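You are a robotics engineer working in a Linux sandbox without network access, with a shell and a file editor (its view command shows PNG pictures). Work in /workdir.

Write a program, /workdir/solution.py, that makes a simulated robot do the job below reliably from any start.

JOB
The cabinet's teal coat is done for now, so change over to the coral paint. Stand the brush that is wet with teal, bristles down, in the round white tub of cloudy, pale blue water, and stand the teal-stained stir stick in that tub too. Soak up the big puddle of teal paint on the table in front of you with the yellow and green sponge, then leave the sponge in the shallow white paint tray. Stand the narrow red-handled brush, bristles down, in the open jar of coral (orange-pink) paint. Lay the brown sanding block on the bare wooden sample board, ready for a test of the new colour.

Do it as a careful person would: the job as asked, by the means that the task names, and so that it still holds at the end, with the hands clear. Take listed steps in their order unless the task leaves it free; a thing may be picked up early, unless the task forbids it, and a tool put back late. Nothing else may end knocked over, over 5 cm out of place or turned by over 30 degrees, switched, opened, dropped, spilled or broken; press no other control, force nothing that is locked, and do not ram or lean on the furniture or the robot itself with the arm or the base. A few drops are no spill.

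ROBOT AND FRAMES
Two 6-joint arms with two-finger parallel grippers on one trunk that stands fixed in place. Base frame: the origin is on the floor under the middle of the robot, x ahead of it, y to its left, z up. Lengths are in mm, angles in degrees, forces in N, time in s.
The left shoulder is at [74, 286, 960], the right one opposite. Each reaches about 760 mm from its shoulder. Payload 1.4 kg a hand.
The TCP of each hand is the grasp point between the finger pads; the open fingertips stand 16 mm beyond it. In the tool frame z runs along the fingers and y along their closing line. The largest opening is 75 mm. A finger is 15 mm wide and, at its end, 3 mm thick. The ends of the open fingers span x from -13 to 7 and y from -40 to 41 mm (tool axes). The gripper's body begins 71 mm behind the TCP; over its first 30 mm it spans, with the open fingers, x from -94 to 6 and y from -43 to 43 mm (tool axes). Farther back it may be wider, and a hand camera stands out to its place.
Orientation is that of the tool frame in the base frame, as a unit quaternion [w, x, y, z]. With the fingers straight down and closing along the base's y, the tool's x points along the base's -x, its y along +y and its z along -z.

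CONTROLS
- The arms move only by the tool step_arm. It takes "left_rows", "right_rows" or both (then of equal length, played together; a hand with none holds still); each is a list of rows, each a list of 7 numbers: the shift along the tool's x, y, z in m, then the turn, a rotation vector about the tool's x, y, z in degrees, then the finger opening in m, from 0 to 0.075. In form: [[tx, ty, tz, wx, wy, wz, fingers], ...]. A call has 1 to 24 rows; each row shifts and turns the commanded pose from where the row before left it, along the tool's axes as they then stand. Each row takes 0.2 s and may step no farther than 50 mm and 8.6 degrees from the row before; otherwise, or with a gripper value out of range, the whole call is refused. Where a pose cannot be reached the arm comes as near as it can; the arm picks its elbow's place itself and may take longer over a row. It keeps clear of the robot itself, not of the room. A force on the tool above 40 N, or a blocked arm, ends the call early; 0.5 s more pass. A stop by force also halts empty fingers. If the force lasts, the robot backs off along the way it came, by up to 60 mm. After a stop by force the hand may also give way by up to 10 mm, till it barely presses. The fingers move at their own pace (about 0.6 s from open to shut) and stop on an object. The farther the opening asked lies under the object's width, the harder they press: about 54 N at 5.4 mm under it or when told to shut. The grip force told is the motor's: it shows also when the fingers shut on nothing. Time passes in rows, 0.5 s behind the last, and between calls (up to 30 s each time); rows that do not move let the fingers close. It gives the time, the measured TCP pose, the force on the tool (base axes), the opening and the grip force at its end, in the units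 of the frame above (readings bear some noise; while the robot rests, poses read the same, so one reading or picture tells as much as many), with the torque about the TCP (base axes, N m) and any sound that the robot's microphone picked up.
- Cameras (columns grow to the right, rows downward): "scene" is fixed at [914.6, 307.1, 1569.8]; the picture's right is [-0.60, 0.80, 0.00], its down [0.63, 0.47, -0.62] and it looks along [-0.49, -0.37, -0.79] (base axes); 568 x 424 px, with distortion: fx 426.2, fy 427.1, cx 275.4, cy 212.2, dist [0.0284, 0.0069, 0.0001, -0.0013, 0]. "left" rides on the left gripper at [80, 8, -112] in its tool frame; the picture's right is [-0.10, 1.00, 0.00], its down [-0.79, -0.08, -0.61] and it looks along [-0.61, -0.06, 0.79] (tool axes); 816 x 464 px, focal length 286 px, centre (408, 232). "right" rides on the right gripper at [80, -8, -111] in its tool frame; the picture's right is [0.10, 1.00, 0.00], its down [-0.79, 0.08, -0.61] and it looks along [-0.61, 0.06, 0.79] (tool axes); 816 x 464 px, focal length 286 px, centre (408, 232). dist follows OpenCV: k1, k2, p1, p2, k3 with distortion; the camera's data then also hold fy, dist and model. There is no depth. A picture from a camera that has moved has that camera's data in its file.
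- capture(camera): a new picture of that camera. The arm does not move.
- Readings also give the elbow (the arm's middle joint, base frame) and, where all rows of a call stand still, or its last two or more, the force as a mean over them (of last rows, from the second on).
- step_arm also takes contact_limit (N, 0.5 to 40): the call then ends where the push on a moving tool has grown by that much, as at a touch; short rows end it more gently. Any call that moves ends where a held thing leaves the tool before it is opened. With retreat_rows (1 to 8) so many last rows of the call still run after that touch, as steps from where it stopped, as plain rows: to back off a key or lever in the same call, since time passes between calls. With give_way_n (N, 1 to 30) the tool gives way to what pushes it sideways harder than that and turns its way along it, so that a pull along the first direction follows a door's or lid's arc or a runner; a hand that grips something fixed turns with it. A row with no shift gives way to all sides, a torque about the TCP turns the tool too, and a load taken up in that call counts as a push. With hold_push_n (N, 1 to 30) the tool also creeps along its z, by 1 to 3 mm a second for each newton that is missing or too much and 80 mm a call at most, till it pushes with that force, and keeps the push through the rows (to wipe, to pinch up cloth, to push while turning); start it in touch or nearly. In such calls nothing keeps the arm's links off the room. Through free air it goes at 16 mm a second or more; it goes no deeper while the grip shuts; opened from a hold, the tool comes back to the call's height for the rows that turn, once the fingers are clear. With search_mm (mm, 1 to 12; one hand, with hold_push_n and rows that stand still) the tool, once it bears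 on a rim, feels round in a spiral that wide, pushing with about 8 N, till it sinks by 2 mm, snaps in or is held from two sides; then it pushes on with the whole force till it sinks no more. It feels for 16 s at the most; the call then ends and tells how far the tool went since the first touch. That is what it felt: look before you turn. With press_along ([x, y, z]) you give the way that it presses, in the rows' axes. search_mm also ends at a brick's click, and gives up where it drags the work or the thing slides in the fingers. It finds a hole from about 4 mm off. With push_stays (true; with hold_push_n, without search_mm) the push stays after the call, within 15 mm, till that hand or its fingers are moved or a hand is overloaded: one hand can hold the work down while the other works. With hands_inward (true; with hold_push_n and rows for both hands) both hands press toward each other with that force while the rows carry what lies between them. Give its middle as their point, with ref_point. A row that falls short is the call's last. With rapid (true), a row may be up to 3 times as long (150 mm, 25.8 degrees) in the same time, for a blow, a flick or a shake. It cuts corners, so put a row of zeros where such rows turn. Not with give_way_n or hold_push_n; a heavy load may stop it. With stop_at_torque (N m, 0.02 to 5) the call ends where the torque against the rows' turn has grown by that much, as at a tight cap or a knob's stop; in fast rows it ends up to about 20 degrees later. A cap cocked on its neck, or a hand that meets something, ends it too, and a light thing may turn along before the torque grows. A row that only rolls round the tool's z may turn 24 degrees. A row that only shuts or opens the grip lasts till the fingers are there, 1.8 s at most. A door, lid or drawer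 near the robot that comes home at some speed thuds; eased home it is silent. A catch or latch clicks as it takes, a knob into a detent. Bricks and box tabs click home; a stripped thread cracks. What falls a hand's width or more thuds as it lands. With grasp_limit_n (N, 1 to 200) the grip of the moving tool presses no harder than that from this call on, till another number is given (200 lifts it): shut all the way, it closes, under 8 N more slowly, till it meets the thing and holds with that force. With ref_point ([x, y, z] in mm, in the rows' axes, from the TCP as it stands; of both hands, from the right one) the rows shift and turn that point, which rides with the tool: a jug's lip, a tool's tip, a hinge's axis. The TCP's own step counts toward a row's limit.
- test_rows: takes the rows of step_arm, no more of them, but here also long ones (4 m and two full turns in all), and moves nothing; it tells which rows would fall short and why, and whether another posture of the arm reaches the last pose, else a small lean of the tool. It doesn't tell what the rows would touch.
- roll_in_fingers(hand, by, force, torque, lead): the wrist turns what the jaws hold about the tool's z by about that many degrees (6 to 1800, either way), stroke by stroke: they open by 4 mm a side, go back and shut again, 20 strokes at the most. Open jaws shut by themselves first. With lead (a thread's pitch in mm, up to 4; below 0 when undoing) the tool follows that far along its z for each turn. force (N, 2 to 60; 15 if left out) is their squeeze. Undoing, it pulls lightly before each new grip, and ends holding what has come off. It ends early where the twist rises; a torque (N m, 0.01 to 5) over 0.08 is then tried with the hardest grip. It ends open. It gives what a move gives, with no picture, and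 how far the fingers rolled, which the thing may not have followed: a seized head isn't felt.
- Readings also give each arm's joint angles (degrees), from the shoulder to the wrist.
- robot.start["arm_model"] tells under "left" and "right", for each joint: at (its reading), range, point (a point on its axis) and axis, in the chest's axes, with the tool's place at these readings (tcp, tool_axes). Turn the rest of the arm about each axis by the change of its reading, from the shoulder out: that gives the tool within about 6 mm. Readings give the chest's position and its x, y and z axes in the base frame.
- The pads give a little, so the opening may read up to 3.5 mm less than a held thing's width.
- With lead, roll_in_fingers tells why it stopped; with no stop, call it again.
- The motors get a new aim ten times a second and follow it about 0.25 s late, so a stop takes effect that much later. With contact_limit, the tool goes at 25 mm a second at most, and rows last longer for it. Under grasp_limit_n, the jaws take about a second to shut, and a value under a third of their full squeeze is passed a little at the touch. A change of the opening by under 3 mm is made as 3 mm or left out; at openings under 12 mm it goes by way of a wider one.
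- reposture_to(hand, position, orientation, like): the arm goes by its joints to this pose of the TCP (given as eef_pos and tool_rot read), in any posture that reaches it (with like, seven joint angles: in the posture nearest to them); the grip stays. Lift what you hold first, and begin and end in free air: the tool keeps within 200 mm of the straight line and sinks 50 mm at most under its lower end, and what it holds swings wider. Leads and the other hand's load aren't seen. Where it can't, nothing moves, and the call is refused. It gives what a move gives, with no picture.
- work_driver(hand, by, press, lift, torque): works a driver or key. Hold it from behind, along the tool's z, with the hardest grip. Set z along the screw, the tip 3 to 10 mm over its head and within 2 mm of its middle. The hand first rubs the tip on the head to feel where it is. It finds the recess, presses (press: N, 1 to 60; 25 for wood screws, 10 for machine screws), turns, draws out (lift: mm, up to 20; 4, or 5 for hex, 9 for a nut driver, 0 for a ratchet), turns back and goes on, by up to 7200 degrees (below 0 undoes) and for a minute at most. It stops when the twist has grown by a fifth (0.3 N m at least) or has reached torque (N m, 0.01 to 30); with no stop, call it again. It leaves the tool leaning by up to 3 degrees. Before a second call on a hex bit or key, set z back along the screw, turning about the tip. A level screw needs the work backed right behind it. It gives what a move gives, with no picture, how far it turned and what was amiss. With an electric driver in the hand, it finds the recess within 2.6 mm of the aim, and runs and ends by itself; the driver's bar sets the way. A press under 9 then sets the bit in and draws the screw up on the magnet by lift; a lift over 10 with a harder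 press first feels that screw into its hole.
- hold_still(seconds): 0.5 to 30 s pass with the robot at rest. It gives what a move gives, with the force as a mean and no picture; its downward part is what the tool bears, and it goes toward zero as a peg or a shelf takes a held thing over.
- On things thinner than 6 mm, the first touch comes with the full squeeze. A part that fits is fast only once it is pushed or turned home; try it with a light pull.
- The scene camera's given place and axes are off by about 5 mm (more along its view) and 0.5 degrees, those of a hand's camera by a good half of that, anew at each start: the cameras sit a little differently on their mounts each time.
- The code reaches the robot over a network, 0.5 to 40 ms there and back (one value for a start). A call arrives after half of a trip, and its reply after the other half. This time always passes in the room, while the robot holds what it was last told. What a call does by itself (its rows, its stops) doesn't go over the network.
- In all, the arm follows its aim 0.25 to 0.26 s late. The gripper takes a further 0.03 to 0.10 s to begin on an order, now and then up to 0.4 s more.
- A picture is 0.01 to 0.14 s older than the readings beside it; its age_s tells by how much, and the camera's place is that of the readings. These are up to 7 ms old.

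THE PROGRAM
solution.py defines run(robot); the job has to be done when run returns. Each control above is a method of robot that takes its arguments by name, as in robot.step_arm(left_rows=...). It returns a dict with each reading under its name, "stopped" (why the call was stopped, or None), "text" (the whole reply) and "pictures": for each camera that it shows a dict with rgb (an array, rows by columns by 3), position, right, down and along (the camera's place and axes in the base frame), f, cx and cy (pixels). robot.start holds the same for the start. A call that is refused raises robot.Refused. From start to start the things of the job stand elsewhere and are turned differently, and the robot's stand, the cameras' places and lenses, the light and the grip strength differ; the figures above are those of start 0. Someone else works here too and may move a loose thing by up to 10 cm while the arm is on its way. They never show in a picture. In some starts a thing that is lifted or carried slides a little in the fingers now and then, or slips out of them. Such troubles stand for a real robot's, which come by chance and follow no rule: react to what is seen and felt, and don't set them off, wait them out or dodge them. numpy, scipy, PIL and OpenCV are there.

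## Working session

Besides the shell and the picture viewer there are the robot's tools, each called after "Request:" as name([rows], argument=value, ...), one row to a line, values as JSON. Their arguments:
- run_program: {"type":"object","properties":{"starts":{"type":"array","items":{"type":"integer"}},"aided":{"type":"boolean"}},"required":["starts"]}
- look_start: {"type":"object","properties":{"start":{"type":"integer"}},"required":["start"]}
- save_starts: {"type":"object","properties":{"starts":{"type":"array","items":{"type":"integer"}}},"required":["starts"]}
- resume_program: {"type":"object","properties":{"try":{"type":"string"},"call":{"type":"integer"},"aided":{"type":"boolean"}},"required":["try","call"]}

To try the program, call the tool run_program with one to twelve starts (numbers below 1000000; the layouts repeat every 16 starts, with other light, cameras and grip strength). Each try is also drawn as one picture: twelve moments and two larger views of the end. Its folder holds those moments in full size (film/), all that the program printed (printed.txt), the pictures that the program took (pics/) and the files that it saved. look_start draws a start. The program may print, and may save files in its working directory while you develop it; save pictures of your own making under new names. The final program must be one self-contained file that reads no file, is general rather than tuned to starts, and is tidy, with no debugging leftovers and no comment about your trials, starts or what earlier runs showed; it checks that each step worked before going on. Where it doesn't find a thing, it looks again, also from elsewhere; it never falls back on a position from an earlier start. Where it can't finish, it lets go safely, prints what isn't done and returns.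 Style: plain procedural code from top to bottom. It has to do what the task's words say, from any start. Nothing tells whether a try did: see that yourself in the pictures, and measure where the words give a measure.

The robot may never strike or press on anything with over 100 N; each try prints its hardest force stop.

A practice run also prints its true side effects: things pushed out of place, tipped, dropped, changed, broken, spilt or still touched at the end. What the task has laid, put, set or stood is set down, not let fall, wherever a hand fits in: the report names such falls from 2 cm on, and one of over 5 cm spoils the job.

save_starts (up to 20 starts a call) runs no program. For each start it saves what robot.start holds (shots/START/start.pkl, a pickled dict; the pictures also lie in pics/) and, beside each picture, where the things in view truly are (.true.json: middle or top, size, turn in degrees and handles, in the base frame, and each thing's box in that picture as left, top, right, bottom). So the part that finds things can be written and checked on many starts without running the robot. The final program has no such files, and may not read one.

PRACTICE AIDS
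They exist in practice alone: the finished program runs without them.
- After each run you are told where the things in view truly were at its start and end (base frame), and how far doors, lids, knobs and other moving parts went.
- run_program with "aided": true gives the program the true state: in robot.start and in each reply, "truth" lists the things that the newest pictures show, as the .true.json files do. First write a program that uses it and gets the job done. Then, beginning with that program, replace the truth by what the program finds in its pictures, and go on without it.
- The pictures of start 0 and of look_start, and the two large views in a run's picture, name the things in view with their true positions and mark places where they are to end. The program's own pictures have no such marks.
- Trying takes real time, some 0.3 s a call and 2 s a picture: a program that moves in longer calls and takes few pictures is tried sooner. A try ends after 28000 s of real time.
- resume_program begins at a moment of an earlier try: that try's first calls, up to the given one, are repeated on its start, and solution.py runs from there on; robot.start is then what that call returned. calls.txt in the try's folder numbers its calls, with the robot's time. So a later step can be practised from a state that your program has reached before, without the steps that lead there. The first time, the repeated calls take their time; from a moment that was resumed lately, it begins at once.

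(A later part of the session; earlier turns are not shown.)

View /workdir/runs/007_start3/film.png

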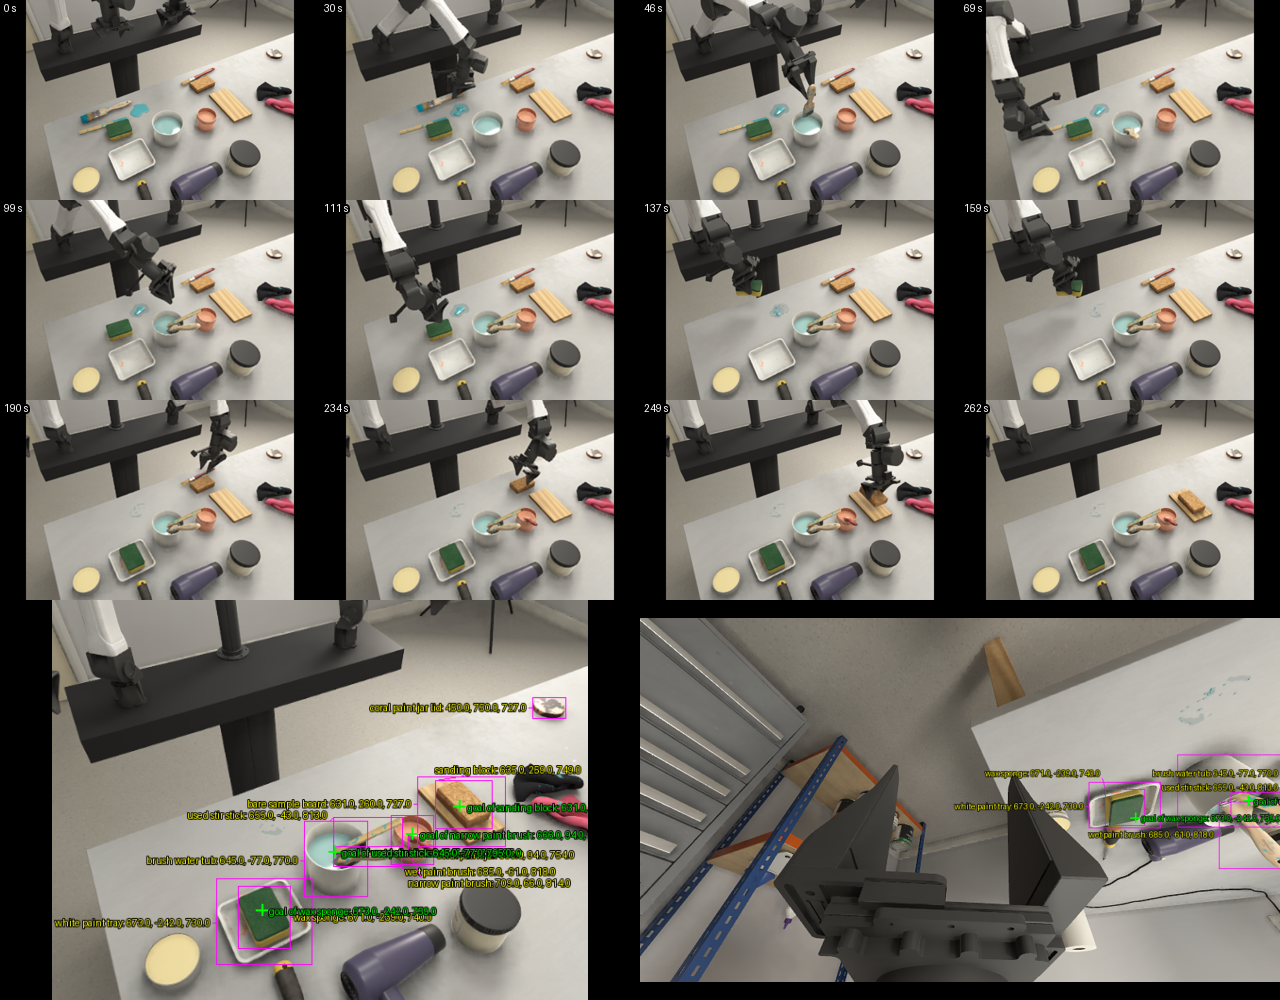

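```bash
cd /workdir; cut -c1-260 runs/007_start3/log.txt; ls runs/007_start3/pics | grep png | tr '\n' ' '
```

```text
 #0 t0 search teal brush -> (array([ 402.8, -239.1,  720. ]), -90) 
 #0 t0 search sponge -> (array([ 532.3, -232. ,  720. ]), 84) 
 #0 t0 search sanding block -> (array([468.3, 229. , 720. ]), 93) 
 #0 t0 search sample board -> (array([630.4, 262.6, 720. ]), -2) 
 #0 t0 search red brush -> (array([398.1, 260.8, 720. ]), -83) 
 #0 t0 search tub -> (array([647.1, -78.1, 720. ]), 0) 
 #0 t0 search coral jar -> (array([666.7,  95.8, 720. ]), 0) 
 #0 t0 search tray -> (array([ 672.6, -239.3,  720. ]), 90) 
 #0 t0 search stir stick -> (array([ 470.5, -278.3,  720. ]), 84) 
#0 t0 look scene teah 0.92/1.0 spoe 0.68/1.0 sank 1.00/0.9 samd 1.00/1.0 redh 0.98/1.0 tubb 0.99/1.0 corr 0.95/1.0 tray 1.00/1.0 stik 0.79/0.8
#0 t0 look left teah 0.79/1.0 spoe 1.00/1.0 sank 1.00/0.9 samd 0.98/0.5 redh 1.00/1.0 tubb 0.88/0.1 corr 0.90/1.0 tray 0.94/0.2 stik 0.88/1.0
#0 t0 look right teah 0.88/0.9 spoe 1.00/0.5 sank 0.97/0.9 samd 1.00/0.6 redh 0.98/1.0 tubb 1.00/0.7 tray 1.00/0.5 stik 0.84/0.9
#1 t9 travel left to [ 230.  470. 1000.] err [ 0.6 -0.6 -0.9] 0.4deg F[3.2 1.7 2.8] op 75.0/0N 
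#2 t13 travel right to [ 230. -470. 1000.] err [-0.1  0.9  0.4] 0.4deg F[ 2.6 -1.7  2. ] op 75.0/0N 
  #3 t13 look scene teah 0.91/1.0 spoe 0.68/1.0 sank 1.00/0.8 samd 1.00/0.9 redh 0.98/1.0 tubb 0.93/1.0 corr 0.95/1.0 tray 1.00/1.0 stik 0.81/0.8
 #3 t13 locate teal brush -> True
  #4 t19 travel right to [ 401.8 -187.2  814.5] err [2.5 1.4 0.1] 0.5deg F[-4.9 -2.7  1.4] op 75.0/0N 
  #5 t19 look right teah 0.92/0.6 spoe 1.00/0.5 samd 1.00/0.2 tubb 0.58/0.4 corr 1.00/0.5 tray 0.95/0.3 stik 0.98/0.4
  #6 t22 line right to [ 402.5 -186.7  757.5] err [-1.5 -1.  -0.9] 0.3deg F[-3.  -2.1  2.4] op 75.0/0N 
   #7 t22 search teal brush -> (array([ 377. , -158.2,  720. ]), -91) TRUE c[374.0, -160.0, 727.0] yaw -92.0 tilt 0 z [719.0, 734.0]
  #7 t22 look right teah 0.78/0.7 spoe 1.00/0.4 corr 0.92/0.3 stik 1.00/0.4
  #8 t25 line right to [ 401.9 -186.3  826.4] err [-0.1 -0.1  0.5] 0.3deg F[-0.1  0.  -2.1] op 75.0/0N 
 #8 t25 take right teal brush -> False grasp [-50.    0.   15.5] [ 2.1 -0.  -9.8]
  #9 t25 look scene teah 0.93/1.0 spoe 0.68/1.0 sank 1.00/0.8 samd 1.00/0.9 redh 0.98/1.0 tubb 0.92/1.0 corr 0.95/1.0 tray 1.00/1.0 stik 0.79/0.8
 #9 t25 locate teal brush -> True
  #10 t27 travel right to [ 378.5 -107.7  814.5] err [-1.1  0.5  0.9] 0.4deg F[-4.4 -5.1  0.6] op 75.0/0N 
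  #11 t27 look right teah 0.92/0.5 spoe 0.53/0.2 samd 1.00/0.4 corr 1.00/0.6 stik 1.00/0.1
  #12 t29 line right to [ 377.7 -108.7  757.5] err [-0.7 -1.  -1. ] 0.2deg F[ 0.2 -0.5  2.5] op 75.0/0N 
  #13 t29 look right teah 0.97/0.3 corr 0.42/0.2
  #14 t30 line right to [ 378.9 -109.3  757.5] err [-0.4 -0.5  0.1] 0.2deg F[-2.1 -2.   0.2] op 51.0/0N 
  #14 t30 settle right to [ 378.9 -109.3  757.5] err [-0.4 -0.5  0.1] 0.2deg F[-2.1 -2.   0.2] op 51.0/0N 
  #15 t32 line right 6 to [ 378.9 -109.3  733.5] err [-1.8 -1.4  3.1] 0.3deg F[-3.6 -2.4  4.4] op 51.0/0N 
  #17 t34 settle right 2 to [ 378.9 -109.3  733.5] err [-0.7 -0.5  3. ] 0.6deg F[2.4 3.4 5.9] op 51.0/0N 
  #18 t35 set_grip right 0.0 -> 23.2 56N
  #19 t37 line right to [ 378.9 -109.3  805.5] err [-0.1  1.3 -1.5] 0.4deg F[-1.5  0.2 -1.4] op 23.2/56N EST right c[ 377.4 -157.9  795.3] yaw -92 tilt 0 TRUE c[375.0, -157.0, 791.0] yaw -91.0 tilt 1 z [783.0, 800.0]
  #20 t37 look right teah 0.89/0.4 spoe 0.50/0.2 samd 1.00/0.4 corr 0.96/0.6 stik 1.00/0.2
        teal brush d[-1.2  0.3 -2.  -0.2  1.3  0.5] EST right c[ 378.2 -156.4  792.8] yaw -91 tilt 2 TRUE c[375.0, -157.0, 791.0] yaw -91.0 tilt 1 z [783.0, 800.0]
  #21 t37 look scene teah 0.89/0.6 spoe 0.70/1.0 sank 1.00/0.8 samd 1.00/0.9 redh 0.98/1.0 tubb 0.99/1.0 corr 0.95/1.0 tray 1.00/1.0 stik 0.79/0.8
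        teal brush d[-1.4  0.3 -1.5 -0.3  0.8  0.5] EST right c[ 378.3 -156.   793.3] yaw -91 tilt 1 TRUE c[375.0, -157.0, 791.0] yaw -91.0 tilt 1 z [783.0, 800.0]
 #21 t37 take right teal brush -> True grasp [-50.    0.   15.5] [ 2.1 -0.  -9.8]
#21 t37 pick teal brush tub -> right
 #23 t46 travel right to [ 687.  -102.5 1014.7] err [-2.5 -0.2 -4. ] 0.9deg F[-9.7 -3.9 -3. ] op 23.2/56N EST right c[678.5 -94.6 962. ] yaw 152 tilt 72 TRUE c[675.0, -94.0, 961.0] yaw 152.0 tilt 72 z [849.0, 1074.0]
 #24 t46 look scene teah 0.51/0.8 spoe 0.71/1.0 sank 1.00/0.8 samd 1.00/1.0 redh 0.98/1.0 tubb 0.87/1.0 corr 0.95/1.0 tray 0.99/1.0 stik 0.79/0.8
        teal brush d[-1.2  0.3 -1.7 -0.   0.9  0.6] EST right c[679.6 -91.4 962.2] yaw 151 tilt 73 TRUE c[675.0, -94.0, 961.0] yaw 152.0 tilt 72 z [849.0, 1074.0]
 #25 t46 look right teah 0.87/0.4
        teal brush d[-1.2  0.3 -1.9  0.1  0.9  0.6] EST right c[679.5 -91.4 962. ] yaw 151 tilt 73 TRUE c[675.0, -94.0, 961.0] yaw 152.0 tilt 72 z [849.0, 1074.0]
 #26 t50 line right to [ 685.4 -102.8  900. ] err [-2.3  0.8 -1.8] 0.5deg F[1.5 1.5 2. ] op 23.2/55N EST right c[677.7 -93.5 849.2] yaw 151 tilt 73 TRUE c[674.0, -96.0, 848.0] yaw 152.0 tilt 72 z [736.0, 961.0]
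 #29 t52 settle right to [ 685.4 -102.8  900. ] err [-0.7  1.5 -2.3] 0.4deg F[ 4.3  1.4 -1.8] op 23.2/56N EST right c[679.6 -92.5 848.8] yaw 150 tilt 73 TRUE c[676.0, -97.0, 847.0] yaw 151.0 tilt 73 z [734.0, 959.0]
 #30 t54 line right 5 to [ 685.4 -102.8  882. ] err [ 0.8 -0.8  3.5] 0.3deg F[-0.7  0.1  2.9] op 23.2/56N EST right c[681.5 -94.7 836.4] yaw 149 tilt 73 TRUE c[677.0, -97.0, 836.0] yaw 151.0 tilt 73 z [723.0, 949.0]
 #31 t55 set_grip right 43.0 -> 43.4 0N
 #32 t57 line right to [ 633.4 -106.7  914.5] err [-0.2  0.7 -2.6] 0.3deg F[ 7.5  2.1 -0.7] op 43.4/0N 
 #33 t62 travel right to [ 230. -470. 1000.] err [-0.2 -0.3  1.6] 0.6deg F[ 1.1  0.1 -1.2] op 43.4/0N 
 #34 t62 look scene teah 0.05/0.5 spoe 0.70/1.0 sank 1.00/0.8 samd 1.00/0.9 redh 0.98/1.0 tubb 0.65/1.0 corr 0.95/1.0 tray 1.00/1.0 stik 0.79/0.8
        teal brush d[0. 0. 0. 0. 0. 0.] EST standing c[680.4 -94.1 836. ] yaw 150 tilt 73 TRUE c[686.0, -91.0, 819.0] yaw 161.0 tilt 44 z [734.0, 904.0]
#34 t62 put right teal brush tub -> True EST standing c[680.4 -94.1 836. ] yaw 150 tilt 73 TRUE c[686.0, -91.0, 819.0] yaw 161.0 tilt 44 z [734.0, 904.0]
  #35 t62 look scene teah 0.05/0.5 spoe 0.70/1.0 sank 1.00/0.8 samd 1.00/0.9 redh 0.98/1.0 tubb 0.66/1.0 corr 0.95/1.0 tray 1.00/1.0 stik 0.79/0.8
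        teal brush d[0. 0. 0. 0. 0. 0.] EST standing c[680.4 -94.1 836. ] yaw 150 tilt 73 TRUE c[686.0, -91.0, 819.0] yaw 161.0 tilt 44 z [734.0, 904.0]
 #35 t62 locate stir stick -> True
  #36 t67 travel right to [ 463.2 -332.7  804.5] err [1.3 0.8 1.1] 0.5deg F[-5.4  0.5  1.5] op 75.0/0N 
  #37 t67 look right spoe 0.67/0.4 tray 0.90/0.4 stik 0.83/0.7
        teal brush d[0. 0. 0. 0. 0. 0.] EST standing c[680.4 -94.1 836. ] yaw 150 tilt 73 TRUE c[686.0, -91.0, 819.0] yaw 161.0 tilt 44 z [734.0, 904.0]
  #38 t69 line right to [ 463.6 -333.6  747.5] err [-1.3  0.1 -0.4] 0.1deg F[0.6 0.4 1.2] op 75.0/0N 
  #39 t69 look right spoe 0.62/0.4 tray 0.91/0.2 stik 0.83/0.6
        teal brush d[0. 0. 0. 0. 0. 0.] EST standing c[680.4 -94.1 836. ] yaw 150 tilt 73 TRUE c[686.0, -91.0, 819.0] yaw 161.0 tilt 44 z [734.0, 904.0]
  #40 t71 line right to [ 463.3 -333.9  747.5] err [-0.2  0.1  0.3] 0.3deg F[-2.   0.4  0.9] op 44.0/0N 
  #40 t71 settle right to [ 463.3 -333.9  747.5] err [-0.2  0.1  0.3] 0.3deg F[-2.   0.4  0.9] op 44.0/0N 
  #41 t72 line right 6 to [ 463.3 -333.9  733.5] err [1.2 0.5 1.9] 0.5deg F[ 0.3 -1.3  2.6] op 44.0/0N 
  #43 t74 settle right 2 to [ 463.3 -333.9  733.5] err [1.6 0.8 1.5] 0.2deg F[-0.2 -0.6  4.5] op 44.0/0N 
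  #44 t75 set_grip right 0.0 -> 16.8 56N
  #45 t77 line right to [ 463.3 -333.9  805.5] err [-0.3 -1.  -0.5] 0.7deg F[-0.2  0.5 -3.3] op 16.8/56N EST right c[ 469.5 -277.3  791.4] yaw 83 tilt 1 TRUE c[467.0, -279.0, 791.0] yaw 83.0 tilt 1 z [788.0, 793.0]
  #46 t77 look right spoe 0.64/0.4 tray 0.95/0.4 stik 0.85/0.4
        teal brush d[0. 0. 0. 0. 0. 0.] EST standing c[680.4 -94.1 836. ] yaw 150 tilt 73 TRUE c[686.0, -91.0, 819.0] yaw 161.0 tilt 44 z [734.0, 904.0]
        stir stick d[-0.6 -0.3 -0.3  0.1 -0.6 -0.3] EST right c[ 469.6 -277.7  790.8] yaw 83 tilt 1 TRUE c[467.0, -279.0, 791.0] yaw 83.0 tilt 1 z [788.0, 793.0]
  #47 t77 look scene teah 0.05/0.5 spoe 0.89/1.0 sank 1.00/0.8 samd 1.00/0.9 redh 0.98/1.0 tubb 0.65/1.0 corr 0.95/1.0 tray 1.00/1.0 stik 0.79/0.8
        teal brush d[0. 0. 0. 0. 0. 0.] EST standing c[680.4 -94.1 836. ] yaw 150 tilt 73 TRUE c[686.0, -91.0, 819.0] yaw 161.0 tilt 44 z [734.0, 904.0]
        stir stick d[ 0.2 -0.2  0.2  0.  -0.3 -0.3] EST right c[ 469.6 -276.9  791.4] yaw 83 tilt 1 TRUE c[467.0, -279.0, 791.0] yaw 83.0 tilt 1 z [788.0, 793.0]
 #47 t77 take right stir stick -> True grasp [-58.    0.   15.5] [ 2.1 -0.  -9.8]
#47 t77 pick stir stick tub -> right
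 #49 t88 travel right to [ 654.9  -19.9 1004.1] err [-1.5  0.4  0.9] 0.2deg F[-7.6 -3.5 -2.2] op 16.8/56N EST right c[656.5 -34.5 947.4] yaw -105 tilt 69 TRUE c[654.0, -39.0, 947.0] yaw -105.0 tilt 68 z [854.0, 1040.0]
 #50 t88 look scene teah 0.07/0.5 spoe 0.89/1.0 sank 1.00/0.9 samd 1.00/1.0 redh 0.94/0.8 tubb 0.68/1.0 corr 0.95/1.0 tray 1.00/1.0 stik 0.85/0.9
        teal brush d[0. 0. 0. 0. 0. 0.] EST standing c[680.4 -94.1 836. ] yaw 150 tilt 73 TRUE c[686.0, -91.0, 819.0] yaw 161.0 tilt 44 z [734.0, 904.0]
        stir stick d[-0.  -0.3  0.2 -0.7 -0.5 -0.4] EST right c[656.2 -34.9 946.2] yaw -106 tilt 68 TRUE c[654.0, -39.0, 947.0] yaw -105.0 tilt 68 z [854.0, 1040.0]
 #51 t88 look right samd 0.99/0.7 corr 1.00/0.5 stik 0.31/0.3
        teal brush d[0. 0. 0. 0. 0. 0.] EST standing c[680.4 -94.1 836. ] yaw 150 tilt 73 TRUE c[686.0, -91.0, 819.0] yaw 161.0 tilt 44 z [734.0, 904.0]
        stir stick d[ 0.1 -0.3 -0.  -0.7 -0.4 -0.3] EST right c[656.2 -35.5 945.7] yaw -106 tilt 68 TRUE c[654.0, -39.0, 947.0] yaw -105.0 tilt 68 z [854.0, 1040.0]
 #52 t92 line right to [654.3 -20.3 889.1] err [ 0.7 10.2 23.8] 3.0deg F[-1.7  0.   5.1] op 16.8/56N EST right c[660.9 -22.9 855. ] yaw -100 tilt 72 TRUE c[653.0, -27.0, 859.0] yaw -108.0 tilt 65 z [769.0, 950.0]
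 #55 t94 settle right to [654.3 -20.3 889.1] err [1.1 1.1 6.5] 0.9deg F[-7.1 -2.8 -1. ] op 16.8/56N EST right c[659.8 -34.  838. ] yaw -103 tilt 69 TRUE c[651.0, -41.0, 841.0] yaw -111.0 tilt 62 z [753.0, 929.0]
 #56 t96 line right 5 to [654.3 -20.3 871.1] err [-2.  -0.4 -1.4] 0.5deg F[-5.4 -2.6  3. ] op 16.8/56N EST right c[655.6 -35.9 812.1] yaw -105 tilt 68 TRUE c[648.0, -44.0, 817.0] yaw -113.0 tilt 60 z [730.0, 903.0]
 #57 t97 set_grip right 36.0 -> 35.8 0N
 #58 t99 line right to [614.7 -51.9 906.1] err [-1.5  0.7 -2.8] 0.3deg F[ 6.1  3.  -0.7] op 35.8/0N 
 #59 t104 travel right to [ 230. -470. 1000.] err [-0.2  0.8  1.5] 0.3deg F[ 1.2  1.2 -1.8] op 35.8/0N 
 #60 t104 look scene teah 0.51/0.5 spoe 0.89/1.0 sank 1.00/0.8 samd 1.00/0.9 redh 0.98/1.0 tubb 0.63/0.9 corr 0.89/1.0 tray 1.00/1.0 stik 0.00/0.5
        teal brush d[ -0.7  -6.6   2.2  -5.9 -10.4   0.7] EST standing c[679.2 -88.6 839.4] yaw 163 tilt 64 TRUE c[685.0, -61.0, 818.0] yaw -157.0 tilt 45 z [732.0, 904.0]
        stir stick d[0. 0. 0. 0. 0. 0.] EST standing c[657.8 -35.1 816.4] yaw -105 tilt 69 TRUE c[655.0, -43.0, 813.0] yaw -116.0 tilt 38 z [751.0, 876.0]
#60 t104 put right stir stick tub -> True EST standing c[657.8 -35.1 816.4] yaw -105 tilt 69 TRUE c[655.0, -43.0, 813.0] yaw -116.0 tilt 38 z [751.0, 876.0]
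  #61 t104 look scene teah 0.60/0.5 spoe 0.89/1.0 sank 1.00/0.8 samd 1.00/0.9 redh 0.98/1.0 tubb 0.61/0.9 corr 0.89/1.0 tray 1.00/1.0 stik 0.00/0.5
        teal brush d[ -0.9  -7.4   4.2   8.8 -14.5   0.3] EST standing c[677.7 -86.2 841.1] yaw 162 tilt 57 TRUE c[685.0, -61.0, 818.0] yaw -157.0 tilt 45 z [732.0, 904.0]
        stir stick d[0. 0. 0. 0. 0. 0.] EST standing c[657.8 -35.1 816.4] yaw -105 tilt 69 TRUE c[655.0, -43.0, 813.0] yaw -116.0 tilt 38 z [751.0, 876.0]
 #61 t104 locate sponge -> True
  #62 t111 travel right to [ 531.5 -230.2  837.8] err [2.8 0.3 1.7] 0.6deg F[-7.3 -0.5  0.7] op 74.8/0N 
  #63 t111 look right teah 0.00/0.1 spoe 1.00/0.7 sank 0.97/0.9 samd 0.99/0.6 tubb 0.56/0.7 tray 1.00/0.5 stik 0.00/0.4
        teal brush d[ -0.9  -7.4   4.    8.8 -14.5   0.3] EST standing c[677.9 -86.3 840.9] yaw 162 tilt 57 TRUE c[685.0, -61.0, 818.0] yaw -157.0 tilt 45 z [732.0, 904.0]
        stir stick d[0. 0. 0. 0. 0. 0.] EST standing c[657.8 -35.1 816.4] yaw -105 tilt 69 TRUE c[655.0, -43.0, 813.0] yaw -116.0 tilt 38 z [751.0, 876.0]
  #64 t113 line right to [ 532.1 -230.8  780.8] err [-0.9  0.5 -0.2] 0.3deg F[-1.6  0.2  1.8] op 74.8/0N 
   #65 t113 search coral jar -> None TRUE c[666.0, 94.0, 754.0] yaw -61.0 tilt 0 z [720.0, 788.0]
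  #65 t113 look right teah 0.00/0.6 spoe 0.86/0.6 sank 1.00/0.9 samd 0.81/0.6 tubb 0.45/0.6 corr 0.08/0.7 tray 1.00/0.6 stik 0.00/0.3
        teal brush d[ -0.9  -7.2   3.8   8.8 -14.6   0.3] EST standing c[678.1 -86.5 840.8] yaw 162 tilt 57 TRUE c[685.0, -61.0, 818.0] yaw -157.0 tilt 45 z [732.0, 904.0]
        stir stick d[0. 0. 0. 0. 0. 0.] EST standing c[657.8 -35.1 816.4] yaw -105 tilt 69 TRUE c[655.0, -43.0, 813.0] yaw -116.0 tilt 38 z [751.0, 876.0]
  #66 t114 line right to [ 531.1 -233.1  780.8] err [-0.7  0.7  1.2] 0.3deg F[-2.3  1.7  0.2] op 74.8/0N 
  #69 t117 settle right to [ 531.1 -233.1  780.8] err [3.1 0.7 2.7] 0.5deg F[-3.8  0.   1.2] op 74.8/0N 
  #70 t119 line right 6 to [ 531.1 -233.1  740.8] err [-0.8  0.1 -0. ] 0.2deg F[0.2 0.8 1.7] op 74.8/0N 
  #70 t119 settle right 2 to [ 531.1 -233.1  740.8] err [-0.8  0.1 -0. ] 0.2deg F[0.2 0.8 1.7] op 74.8/0N 
  #71 t122 set_grip right 0.0 -> 51.5 5N
  #72 t124 line right to [ 531.1 -233.1  810.8] err [-0.3 -0.2 -1.6] 0.6deg F[ 2.5 -0.4 -2.9] op 51.2/4N EST right c[ 530.7 -233.4  804.4] yaw 83 tilt 1 TRUE c[528.0, -232.0, 805.0] yaw None tilt None z 822.0
   #73 t124 search tub -> None TRUE c[645.0, -77.0, 770.0] yaw -88.0 tilt 0 z [720.0, 820.0]
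  #73 t124 look right teah 0.02/0.3 spoe 0.44/0.5 tubb 0.40/0.5 corr 0.00/0.3 tray 1.00/0.6
        teal brush d[ -0.9  -7.2   3.7   8.8 -14.6   0.3] EST standing c[678.2 -86.5 840.8] yaw 162 tilt 57 TRUE c[685.0, -61.0, 818.0] yaw -157.0 tilt 45 z [732.0, 904.0]
        sponge d[ 1.5  0.1 -1.  -0.  -1.7 -0.4] EST right c[ 529.6 -232.   803. ] yaw 83 tilt 2 TRUE c[528.0, -232.0, 805.0] yaw None tilt None z 822.0
        stir stick d[0. 0. 0. 0. 0. 0.] EST standing c[657.8 -35.1 816.4] yaw -105 tilt 69 TRUE c[655.0, -43.0, 813.0] yaw -116.0 tilt 38 z [751.0, 876.0]
  #74 t124 look scene teah 0.65/0.5 spoe 0.84/0.5 sank 1.00/0.8 samd 1.00/0.9 redh 0.98/1.0 tubb 0.63/0.9 corr 0.92/1.0 tray 1.00/1.0 stik 0.00/0.5
        teal brush d[ -0.8  -7.8   4.1  10.8 -15.2  -0.7] EST standing c[677.9 -85.7 841. ] yaw 160 tilt 56 TRUE c[685.0, -61.0, 818.0] yaw -157.0 tilt 45 z [732.0, 904.0]
        sponge d[ 2.6  0.2 -0.6 -0.2 -3.  -0.3] EST right c[ 529.4 -231.2  803.6] yaw 83 tilt 3 TRUE c[528.0, -232.0, 805.0] yaw None tilt None z 822.0
        stir stick d[0. 0. 0. 0. 0. 0.] EST standing c[657.8 -35.1 816.4] yaw -105 tilt 69 TRUE c[655.0, -43.0, 813.0] yaw -116.0 tilt 38 z [751.0, 876.0]
 #74 t124 take right sponge -> True grasp [ 0.  -0.  20.8] [ 6.2  0.  -7.9]
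< truncated lines 126-188 >
...k 0.00/0.5
        teal brush d[ -0.2  -8.6   4.8  12.1 -15.5  -2.6] EST standing c[677.1 -84.7 840.9] yaw 157 tilt 56 TRUE c[685.0, -61.0, 818.0] yaw -157.0 tilt 45 z [732.0, 904.0]
        stir stick d[0. 0. 0. 0. 0. 0.] EST standing c[657.8 -35.1 816.4] yaw -105 tilt 69 TRUE c[655.0, -43.0, 813.0] yaw -116.0 tilt 38 z [751.0, 876.0]
 #107 t180 locate red brush -> True
  #108 t186 travel left to [395.4 297.8 812. ] err [-0.8  0.1 -2.2] 0.5deg F[-1.  -0.1  1.5] op 75.0/0N 
  #109 t186 look left sank 1.00/0.4 samd 1.00/0.4 redh 1.00/0.6
        teal brush d[ -0.   -7.3   4.2  12.3 -15.5  -2.7] EST standing c[677.6 -85.9 840.3] yaw 157 tilt 56 TRUE c[685.0, -61.0, 818.0] yaw -157.0 tilt 45 z [732.0, 904.0]
        stir stick d[0. 0. 0. 0. 0. 0.] EST standing c[657.8 -35.1 816.4] yaw -105 tilt 69 TRUE c[655.0, -43.0, 813.0] yaw -116.0 tilt 38 z [751.0, 876.0]
  #110 t188 line left to [398.6 296.8 755. ] err [-1.5 -0.5 -2.3] 0.4deg F[2.4 0.8 1.9] op 75.0/0N 
  #111 t188 look left sank 1.00/0.4 samd 0.97/0.2 redh 1.00/0.4
        teal brush d[  0.   -6.7   4.   12.3 -15.5  -2.7] EST standing c[677.8 -86.4 840.1] yaw 156 tilt 56 TRUE c[685.0, -61.0, 818.0] yaw -157.0 tilt 45 z [732.0, 904.0]
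        stir stick d[0. 0. 0. 0. 0. 0.] EST standing c[657.8 -35.1 816.4] yaw -105 tilt 69 TRUE c[655.0, -43.0, 813.0] yaw -116.0 tilt 38 z [751.0, 876.0]
  #112 t189 line left to [399.1 296.2 755. ] err [1.8 0.2 0.8] 0.2deg F[-0.6 -0.5 -1.4] op 42.0/0N 
  #114 t190 settle left to [399.1 296.2 755. ] err [ 0.2 -0.5  0. ] 0.3deg F[-2.9 -1.5  0.4] op 42.0/0N 
  #115 t192 line left 6 to [399.1 296.2 734. ] err [-1.   0.2  1.5] 0.2deg F[-1.2  0.3  4.4] op 42.0/0N 
  #117 t194 settle left 2 to [399.1 296.2 734. ] err [-0.7  0.6  1.3] 0.3deg F[-5.1  0.2  7.2] op 41.7/0N 
  #118 t195 set_grip left 0.0 -> 15.1 56N
  #119 t197 line left to [399.1 296.2 806. ] err [0.7 0.3 0.5] 0.4deg F[ 1.   1.3 -3. ] op 15.1/56N EST left c[403.5 261.8 795.8] yaw -84 tilt 0 TRUE c[400.0, 260.0, 795.0] yaw -84.0 tilt 0 z [789.0, 802.0]
  #120 t197 look left sank 1.00/0.6 samd 1.00/0.4 redh 0.96/0.5
        teal brush d[  0.   -6.8   4.1  12.3 -15.5  -2.7] EST standing c[677.7 -86.3 840.2] yaw 156 tilt 56 TRUE c[685.0, -61.0, 818.0] yaw -157.0 tilt 45 z [732.0, 904.0]
        red brush d[-0.6 -0.1 -1.   0.   1.  -0.5] EST left c[403.6 262.  794.3] yaw -84 tilt 1 TRUE c[400.0, 260.0, 795.0] yaw -84.0 tilt 0 z [789.0, 802.0]
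        stir stick d[0. 0. 0. 0. 0. 0.] EST standing c[657.8 -35.1 816.4] yaw -105 tilt 69 TRUE c[655.0, -43.0, 813.0] yaw -116.0 tilt 38 z [751.0, 876.0]
  #121 t197 look scene teah 0.66/0.5 spoe 0.77/1.0 sank 1.00/0.8 samd 0.99/0.9 redh 0.97/0.7 tubb 0.63/0.9 corr 0.89/1.0 tray 0.61/1.0 stik 0.00/0.5
        teal brush d[  0.1  -6.8   4.1  12.3 -15.5  -2.8] EST standing c[677.7 -86.3 840.1] yaw 156 tilt 56 TRUE c[685.0, -61.0, 818.0] yaw -157.0 tilt 45 z [732.0, 904.0]
        red brush d[-0.3 -0.2  0.7 -0.   0.1 -0.6] EST left c[403.3 261.9 796.5] yaw -84 tilt 0 TRUE c[400.0, 260.0, 796.0] yaw -84.0 tilt 0 z [789.0, 802.0]
        stir stick d[0. 0. 0. 0. 0. 0.] EST standing c[657.8 -35.1 816.4] yaw -105 tilt 69 TRUE c[655.0, -43.0, 813.0] yaw -116.0 tilt 38 z [751.0, 876.0]
 #121 t197 take left red brush -> True grasp [-35.   0.  16.] [ -0.   0. -10.]
#121 t197 pick red brush coral jar -> left
 #123 t206 travel left to [709.6  72.3 965.8] err [-0.4 -0.9 -2.4] 0.4deg F[-10.7   3.3  -0.9] op 15.1/56N EST left c[705.6  73.3 927.6] yaw 150 tilt 68 TRUE c[703.0, 72.0, 921.0] yaw 150.0 tilt 68 z [814.0, 1029.0]
 #124 t206 look scene teah 0.67/0.5 spoe 0.76/1.0 sank 0.97/0.4 samd 0.93/0.9 redh 0.37/0.5 tubb 0.61/0.9 corr 0.86/0.9 tray 0.62/1.0 stik 0.00/0.5
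        teal brush d[  0.2  -7.    4.   12.2 -15.4  -2.9] EST standing c[677.7 -86.2 840.1] yaw 156 tilt 56 TRUE c[685.0, -61.0, 818.0] yaw -157.0 tilt 45 z [732.0, 904.0]
        red brush d[-0.3 -0.2  0.6 -0.1  0.2 -0.6] EST left c[706.   74.4 924.6] yaw 150 tilt 68 TRUE c[703.0, 72.0, 921.0] yaw 150.0 tilt 68 z [814.0, 1029.0]
        stir stick d[0. 0. 0. 0. 0. 0.] EST standing c[657.8 -35.1 816.4] yaw -105 tilt 69 TRUE c[655.0, -43.0, 813.0] yaw -116.0 tilt 38 z [751.0, 876.0]
 #125 t206 look left teah 0.08/0.4 redh 1.00/0.5 stik 0.09/0.2
        teal brush d[  0.2  -6.9   4.   12.2 -15.4  -2.9] EST standing c[677.7 -86.2 840. ] yaw 156 tilt 56 TRUE c[685.0, -61.0, 818.0] yaw -157.0 tilt 45 z [732.0, 904.0]
        red brush d[-0.3 -0.2  0.3 -0.2  0.2 -0.6] EST left c[706.1  74.2 924.6] yaw 150 tilt 68 TRUE c[703.0, 72.0, 921.0] yaw 150.0 tilt 68 z [814.0, 1029.0]
        stir stick d[0. 0. 0. 0. 0. 0.] EST standing c[657.8 -35.1 816.4] yaw -105 tilt 69 TRUE c[655.0, -43.0, 813.0] yaw -116.0 tilt 38 z [751.0, 876.0]
 #126 t210 line left to [709.4  72.6 882.9] err [-0.5  0.6 -1.7] 0.8deg F[-0.2 -0.2  2.3] op 15.1/56N EST left c[705.3  74.9 845.3] yaw 150 tilt 68 TRUE c[701.0, 71.0, 842.0] yaw 151.0 tilt 67 z [734.0, 949.0]
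 #129 t212 settle left to [709.4  72.6 882.9] err [ 0.1  1.1 -1.5] 0.2deg F[12.8 -2.9 -1.4] op 15.1/56N EST left c[706.4  75.3 845.4] yaw 150 tilt 68 TRUE c[701.0, 71.0, 841.0] yaw 151.0 tilt 68 z [733.0, 948.0]
 #130 t213 line left 5 to [709.4  72.6 864.9] err [-0.6 -1.6  4.9] 0.4deg F[-0.1  0.   3.6] op 15.1/56N EST left c[705.8  72.5 833.9] yaw 150 tilt 69 TRUE c[702.0, 71.0, 831.0] yaw 150.0 tilt 68 z [723.0, 939.0]
 #131 t214 set_grip left 34.0 -> 34.2 0N
 #132 t216 line left to [661.4 100.7 890.4] err [-0.4 -0.1 -4.3] 0.8deg F[ 5.6 -2.6 -1. ] op 34.2/0N 
 #133 t222 travel left to [ 230.  470. 1000.] err [-0.  -0.4  0.5] 0.4deg F[-3.3 -3.  -3.5] op 34.2/0N 
 #134 t222 look scene teah 0.67/0.5 spoe 0.77/1.0 sank 1.00/0.9 samd 1.00/0.9 redh 0.04/0.7 tubb 0.63/0.9 corr 0.89/1.0 tray 0.62/1.0 stik 0.00/0.5
        teal brush d[  0.2  -7.    4.   12.2 -15.4  -3. ] EST standing c[677.7 -86.1 840. ] yaw 156 tilt 56 TRUE c[685.0, -61.0, 818.0] yaw -157.0 tilt 45 z [732.0, 904.0]
        red brush d[0. 0. 0. 0. 0. 0.] EST standing c[706.3  74.2 831.9] yaw 150 tilt 68 TRUE c[709.0, 66.0, 814.0] yaw 147.0 tilt 44 z [731.0, 897.0]
        stir stick d[0. 0. 0. 0. 0. 0.] EST standing c[657.8 -35.1 816.4] yaw -105 tilt 69 TRUE c[655.0, -43.0, 813.0] yaw -116.0 tilt 38 z [751.0, 876.0]
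#134 t222 put left red brush coral jar -> True EST standing c[706.3  74.2 831.9] yaw 150 tilt 68 TRUE c[709.0, 66.0, 814.0] yaw 147.0 tilt 44 z [731.0, 897.0]
  #135 t222 look scene teah 0.69/0.5 spoe 0.77/1.0 sank 1.00/0.9 samd 1.00/0.9 redh 0.04/0.7 tubb 0.62/0.9 corr 0.89/1.0 tray 0.61/1.0 stik 0.00/0.5
        teal brush d[  0.3  -7.1   4.   12.2 -15.4  -3. ] EST standing c[677.6 -86.1 839.9] yaw 156 tilt 56 TRUE c[685.0, -61.0, 818.0] yaw -157.0 tilt 45 z [732.0, 904.0]
        red brush d[0. 0. 0. 0. 0. 0.] EST standing c[706.3  74.2 831.9] yaw 150 tilt 68 TRUE c[709.0, 66.0, 814.0] yaw 147.0 tilt 44 z [731.0, 897.0]
        stir stick d[0. 0. 0. 0. 0. 0.] EST standing c[657.8 -35.1 816.4] yaw -105 tilt 69 TRUE c[655.0, -43.0, 813.0] yaw -116.0 tilt 38 z [751.0, 876.0]
 #135 t222 locate sanding block -> True
  #136 t229 travel left to [471.8 230.3 836.9] err [ 1.7 -0.1 -1.1] 0.2deg F[-7.1  0.8 -0.7] op 75.0/0N 
  #137 t229 look left spoe 0.08/0.1 sank 1.00/0.8 samd 1.00/0.4 redh 0.06/0.6 corr 0.87/0.8 tray 0.78/0.3
        teal brush d[  0.3  -6.9   4.   12.2 -15.4  -3. ] EST standing c[677.7 -86.2 839.9] yaw 156 tilt 56 TRUE c[685.0, -61.0, 818.0] yaw -157.0 tilt 45 z [732.0, 904.0]
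        red brush d[0. 0. 0. 0. 0. 0.] EST standing c[706.3  74.2 831.9] yaw 150 tilt 68 TRUE c[709.0, 66.0, 814.0] yaw 147.0 tilt 44 z [731.0, 897.0]
        stir stick d[0. 0. 0. 0. 0. 0.] EST standing c[657.8 -35.1 816.4] yaw -105 tilt 69 TRUE c[655.0, -43.0, 813.0] yaw -116.0 tilt 38 z [751.0, 876.0]
  #138 t231 line left to [472.5 230.  779.9] err [ 0.1 -0.4 -1.3] 0.1deg F[-1.5 -0.7  1.7] op 75.0/0N 
  #139 t231 look left teah 0.04/0.2 sank 1.00/1.0 samd 1.00/0.4 redh 0.14/0.7 corr 0.85/0.7 tray 0.90/0.3 stik 0.05/0.2
        teal brush d[  0.3  -6.8   3.9  12.2 -15.4  -3. ] EST standing c[677.7 -86.3 839.8] yaw 156 tilt 56 TRUE c[685.0, -61.0, 818.0] yaw -157.0 tilt 45 z [732.0, 904.0]
        red brush d[0. 0. 0. 0. 0. 0.] EST standing c[706.3  74.2 831.9] yaw 150 tilt 68 TRUE c[709.0, 66.0, 814.0] yaw 147.0 tilt 44 z [731.0, 897.0]
        stir stick d[0. 0. 0. 0. 0. 0.] EST standing c[657.8 -35.1 816.4] yaw -105 tilt 69 TRUE c[655.0, -43.0, 813.0] yaw -116.0 tilt 38 z [751.0, 876.0]
  #140 t232 line left to [472.6 229.9 779.9] err [-2.2  1.  -3. ] 0.4deg F[ 2.7 -0.1 -1. ] op 75.0/0N 
  #143 t235 settle left to [472.6 229.9 779.9] err [-2.  -0.2 -0.5] 0.2deg F[-4.  -0.3 -1.3] op 75.0/0N 
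  #144 t237 line left 6 to [472.6 229.9 741.9] err [-0.8  1.7 -2. ] 0.3deg F[ 1.2 -0.4  1.9] op 75.0/0N 
  #146 t238 settle left 2 to [472.6 229.9 741.9] err [ 0.7  0.5 -0.8] 0.2deg F[ 0.4 -0.7 -0.1] op 75.0/0N 
  #147 t240 set_grip left 0.0 -> 61.0 56N
  #148 t242 line left to [472.6 229.9 811.9] err [-0.8  0.4 -2.6] 0.4deg F[-0.3  0.2 -1.6] op 61.0/56N EST left c[471.8 230.3 802.4] yaw 92 tilt 0 TRUE c[468.0, 228.0, 802.0] yaw 92.0 tilt 0 z [787.0, 818.0]
  #149 t242 look left teah 0.04/0.2 sank 0.97/0.8 samd 1.00/0.4 redh 0.09/0.7 corr 0.90/0.8 stik 0.05/0.2
        teal brush d[  0.3  -6.8   3.9  12.2 -15.4  -3. ] EST standing c[677.7 -86.3 839.8] yaw 156 tilt 56 TRUE c[685.0, -61.0, 818.0] yaw -157.0 tilt 45 z [732.0, 904.0]
        sanding block d[ 0.8  0.2  1.1 -0.4  0.1  0.1] EST left c[471.2 231.  803.5] yaw 92 tilt 0 TRUE c[468.0, 228.0, 802.0] yaw 92.0 tilt 0 z [787.0, 818.0]
        red brush d[0. 0. 0. 0. 0. 0.] EST standing c[706.3  74.2 831.9] yaw 150 tilt 68 TRUE c[709.0, 66.0, 814.0] yaw 147.0 tilt 44 z [731.0, 897.0]
        stir stick d[0. 0. 0. 0. 0. 0.] EST standing c[657.8 -35.1 816.4] yaw -105 tilt 69 TRUE c[655.0, -43.0, 813.0] yaw -116.0 tilt 38 z [751.0, 876.0]
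  #150 t242 look scene teah 0.67/0.5 spoe 0.76/1.0 sank 1.00/0.6 samd 1.00/0.9 redh 0.04/0.7 tubb 0.62/0.9 corr 0.89/1.0 tray 0.64/1.0 stik 0.00/0.5
        teal brush d[  0.4  -6.9   3.9  12.2 -15.4  -3.1] EST standing c[677.7 -86.2 839.8] yaw 156 tilt 56 TRUE c[685.0, -61.0, 818.0] yaw -157.0 tilt 45 z [732.0, 904.0]
        sanding block d[ 0.8  0.2  1.1 -0.4  0.1  0.1] EST left c[471.3 230.8 803.2] yaw 92 tilt 0 TRUE c[468.0, 228.0, 802.0] yaw 92.0 tilt 0 z [787.0, 818.0]
        red brush d[0. 0. 0. 0. 0. 0.] EST standing c[706.3  74.2 831.9] yaw 150 tilt 68 TRUE c[709.0, 66.0, 814.0] yaw 147.0 tilt 44 z [731.0, 897.0]
        stir stick d[0. 0. 0. 0. 0. 0.] EST standing c[657.8 -35.1 816.4] yaw -105 tilt 69 TRUE c[655.0, -43.0, 813.0] yaw -116.0 tilt 38 z [751.0, 876.0]
 #150 t242 take left sanding block -> True grasp [-0.   0.  21.9] [-4.7  0.  -8.8]
#150 t242 pick sanding block sample board -> left
 #151 t249 travel left to [635.8 263.1 799.8] err [ 0.3 -1.  -1.8] 0.3deg F[-11.8   1.5   0.7] op 61.0/55N EST left c[635.3 261.8 792.2] yaw 177 tilt 0 TRUE c[632.0, 260.0, 790.0] yaw 177.0 tilt 1 z [774.0, 806.0]
 #152 t249 look scene teah 0.70/0.5 spoe 0.76/1.0 sank 0.31/0.5 samd 1.00/0.6 redh 0.04/0.7 tubb 0.63/0.9 corr 0.92/1.0 tray 0.64/1.0 stik 0.00/0.5
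        teal brush d[  0.5  -6.9   3.9  12.2 -15.4  -3.1] EST standing c[677.7 -86.2 839.7] yaw 156 tilt 56 TRUE c[685.0, -61.0, 818.0] yaw -157.0 tilt 45 z [732.0, 904.0]
        sanding block d[ 0.8  0.2  1.1 -0.4  0.1  0.1] EST left c[635.3 261.9 792.2] yaw 177 tilt 0 TRUE c[632.0, 260.0, 790.0] yaw 177.0 tilt 1 z [774.0, 806.0]
        red brush d[0. 0. 0. 0. 0. 0.] EST standing c[706.3  74.2 831.9] yaw 150 tilt 68 TRUE c[709.0, 66.0, 814.0] yaw 147.0 tilt 44 z [731.0, 897.0]
        stir stick d[0. 0. 0. 0. 0. 0.] EST standing c[657.8 -35.1 816.4] yaw -105 tilt 69 TRUE c[655.0, -43.0, 813.0] yaw -116.0 tilt 38 z [751.0, 876.0]
 #153 t249 look left sank 0.87/0.9 samd 1.00/0.2 redh 0.47/0.6 corr 0.88/0.9
        teal brush d[  0.5  -6.9   3.9  12.2 -15.4  -3.1] EST standing c[677.7 -86.2 839.7] yaw 156 tilt 56 TRUE c[685.0, -61.0, 818.0] yaw -157.0 tilt 45 z [732.0, 904.0]
        sanding block d[ 0.8  0.1  1.  -0.5  0.1  0.1] EST left c[635.2 262.2 792.2] yaw 177 tilt 0 TRUE c[632.0, 260.0, 790.0] yaw 177.0 tilt 1 z [774.0, 806.0]
        red brush d[  2.7  -3.   -5.6 -15.7  -2.5   4.6] EST standing c[710.9  73.3 827.6] yaw 162 tilt 66 TRUE c[709.0, 66.0, 814.0] yaw 147.0 tilt 44 z [731.0, 897.0]
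        stir stick d[0. 0. 0. 0. 0. 0.] EST standing c[657.8 -35.1 816.4] yaw -105 tilt 69 TRUE c[655.0, -43.0, 813.0] yaw -116.0 tilt 38 z [751.0, 876.0]
 #154 t251 line left to [635.9 263.  769.9] err [-1.   0.5 -2.6] 0.6deg F[2.  0.1 0.8] op 61.0/56N EST left c[634.  263.2 761.4] yaw 177 tilt 1 TRUE c[630.0, 260.0, 759.0] yaw 177.0 tilt 1 z [743.0, 776.0]
 #157 t253 settle left to [635.9 263.  769.9] err [ 2.1 -0.8  3.3] 0.2deg F[ 6.4 -0.1 -3.2] op 61.0/56N EST left c[637.2 261.9 767.3] yaw 177 tilt 0 TRUE c[633.0, 259.0, 764.0] yaw 177.0 tilt 1 z [748.0, 780.0]
 #158 t255 line left 5 to [635.9 263.  751.9] err [ 3.5 -0.9  5. ] 0.7deg F[-6.7  0.8  4.1] op 61.0/56N EST left c[638.7 261.8 751. ] yaw 177 tilt 1 TRUE c[635.0, 259.0, 749.0] yaw 177.0 tilt 1 z [734.0, 765.0]
 #159 t256 set_grip left 75.0 -> 75.0 0N
 #160 t258 line left to [635.9 263.  804.9] err [ 0.1  0.1 -5.1] 0.3deg F[-1.9  1.  -2.7] op 75.0/0N 
 #161 t262 travel left to [ 230.  470. 1000.] err [ 0.2 -1.5 -1. ] 0.3deg F[2.8 1.4 1.2] op 75.0/0N 
 #162 t262 look scene teah 0.67/0.5 spoe 0.78/1.0 sank 0.74/0.7 samd 1.00/0.7 redh 0.07/0.7 tubb 0.62/0.9 corr 0.89/1.0 tray 0.65/1.0 stik 0.00/0.5
        teal brush d[  0.5  -6.9   3.9  12.1 -15.4  -3.2] EST standing c[677.7 -86.2 839.7] yaw 156 tilt 56 TRUE c[685.0, -61.0, 818.0] yaw -157.0 tilt 45 z [732.0, 904.0]
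        red brush d[  2.7  -3.1  -5.6 -15.7  -2.5   4.6] EST standing c[711.   73.3 827.5] yaw 162 tilt 66 TRUE c[709.0, 66.0, 814.0] yaw 147.0 tilt 44 z [731.0, 897.0]
        stir stick d[0. 0. 0. 0. 0. 0.] EST standing c[657.8 -35.1 816.4] yaw -105 tilt 69 TRUE c[655.0, -43.0, 813.0] yaw -116.0 tilt 38 z [751.0, 876.0]
#162 t262 put left sanding block sample board -> True EST laid c[637.7 262.  749. ] yaw 177 tilt 0 TRUE c[635.0, 259.0, 749.0] yaw 177.0 tilt 0 z [734.0, 764.0]
END calls 162 real 630 cpu 42
000_left.png 000_right.png 000_scene.png 004_scene.png 007_right.png 009_right.png 012_scene.png 014_right.png 016_right.png 025_right.png 026_scene.png 030_scene.png 031_right.png 043_scene.png 044_scene.png 046_right.png 049_right.png 057_right.png 058_scene.png 062_scene.png 063_right.png 075_scene.png 076_scene.png 079_right.png 081_right.png 091_right.png 092_scene.png 093_scene.png 100_scene.png 101_right.png 108_scene.png 109_right.png 116_scene.png 117_right.png 121_scene.png 122_right.png 129_scene.png 130_scene.png 132_left.png 134_left.png 144_left.png 145_scene.png 148_scene.png 149_left.png 159_scene.png 160_scene.png 162_left.png 164_left.png 175_left.png 176_scene.png 178_scene.png 179_left.png 189_scene.png 
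```

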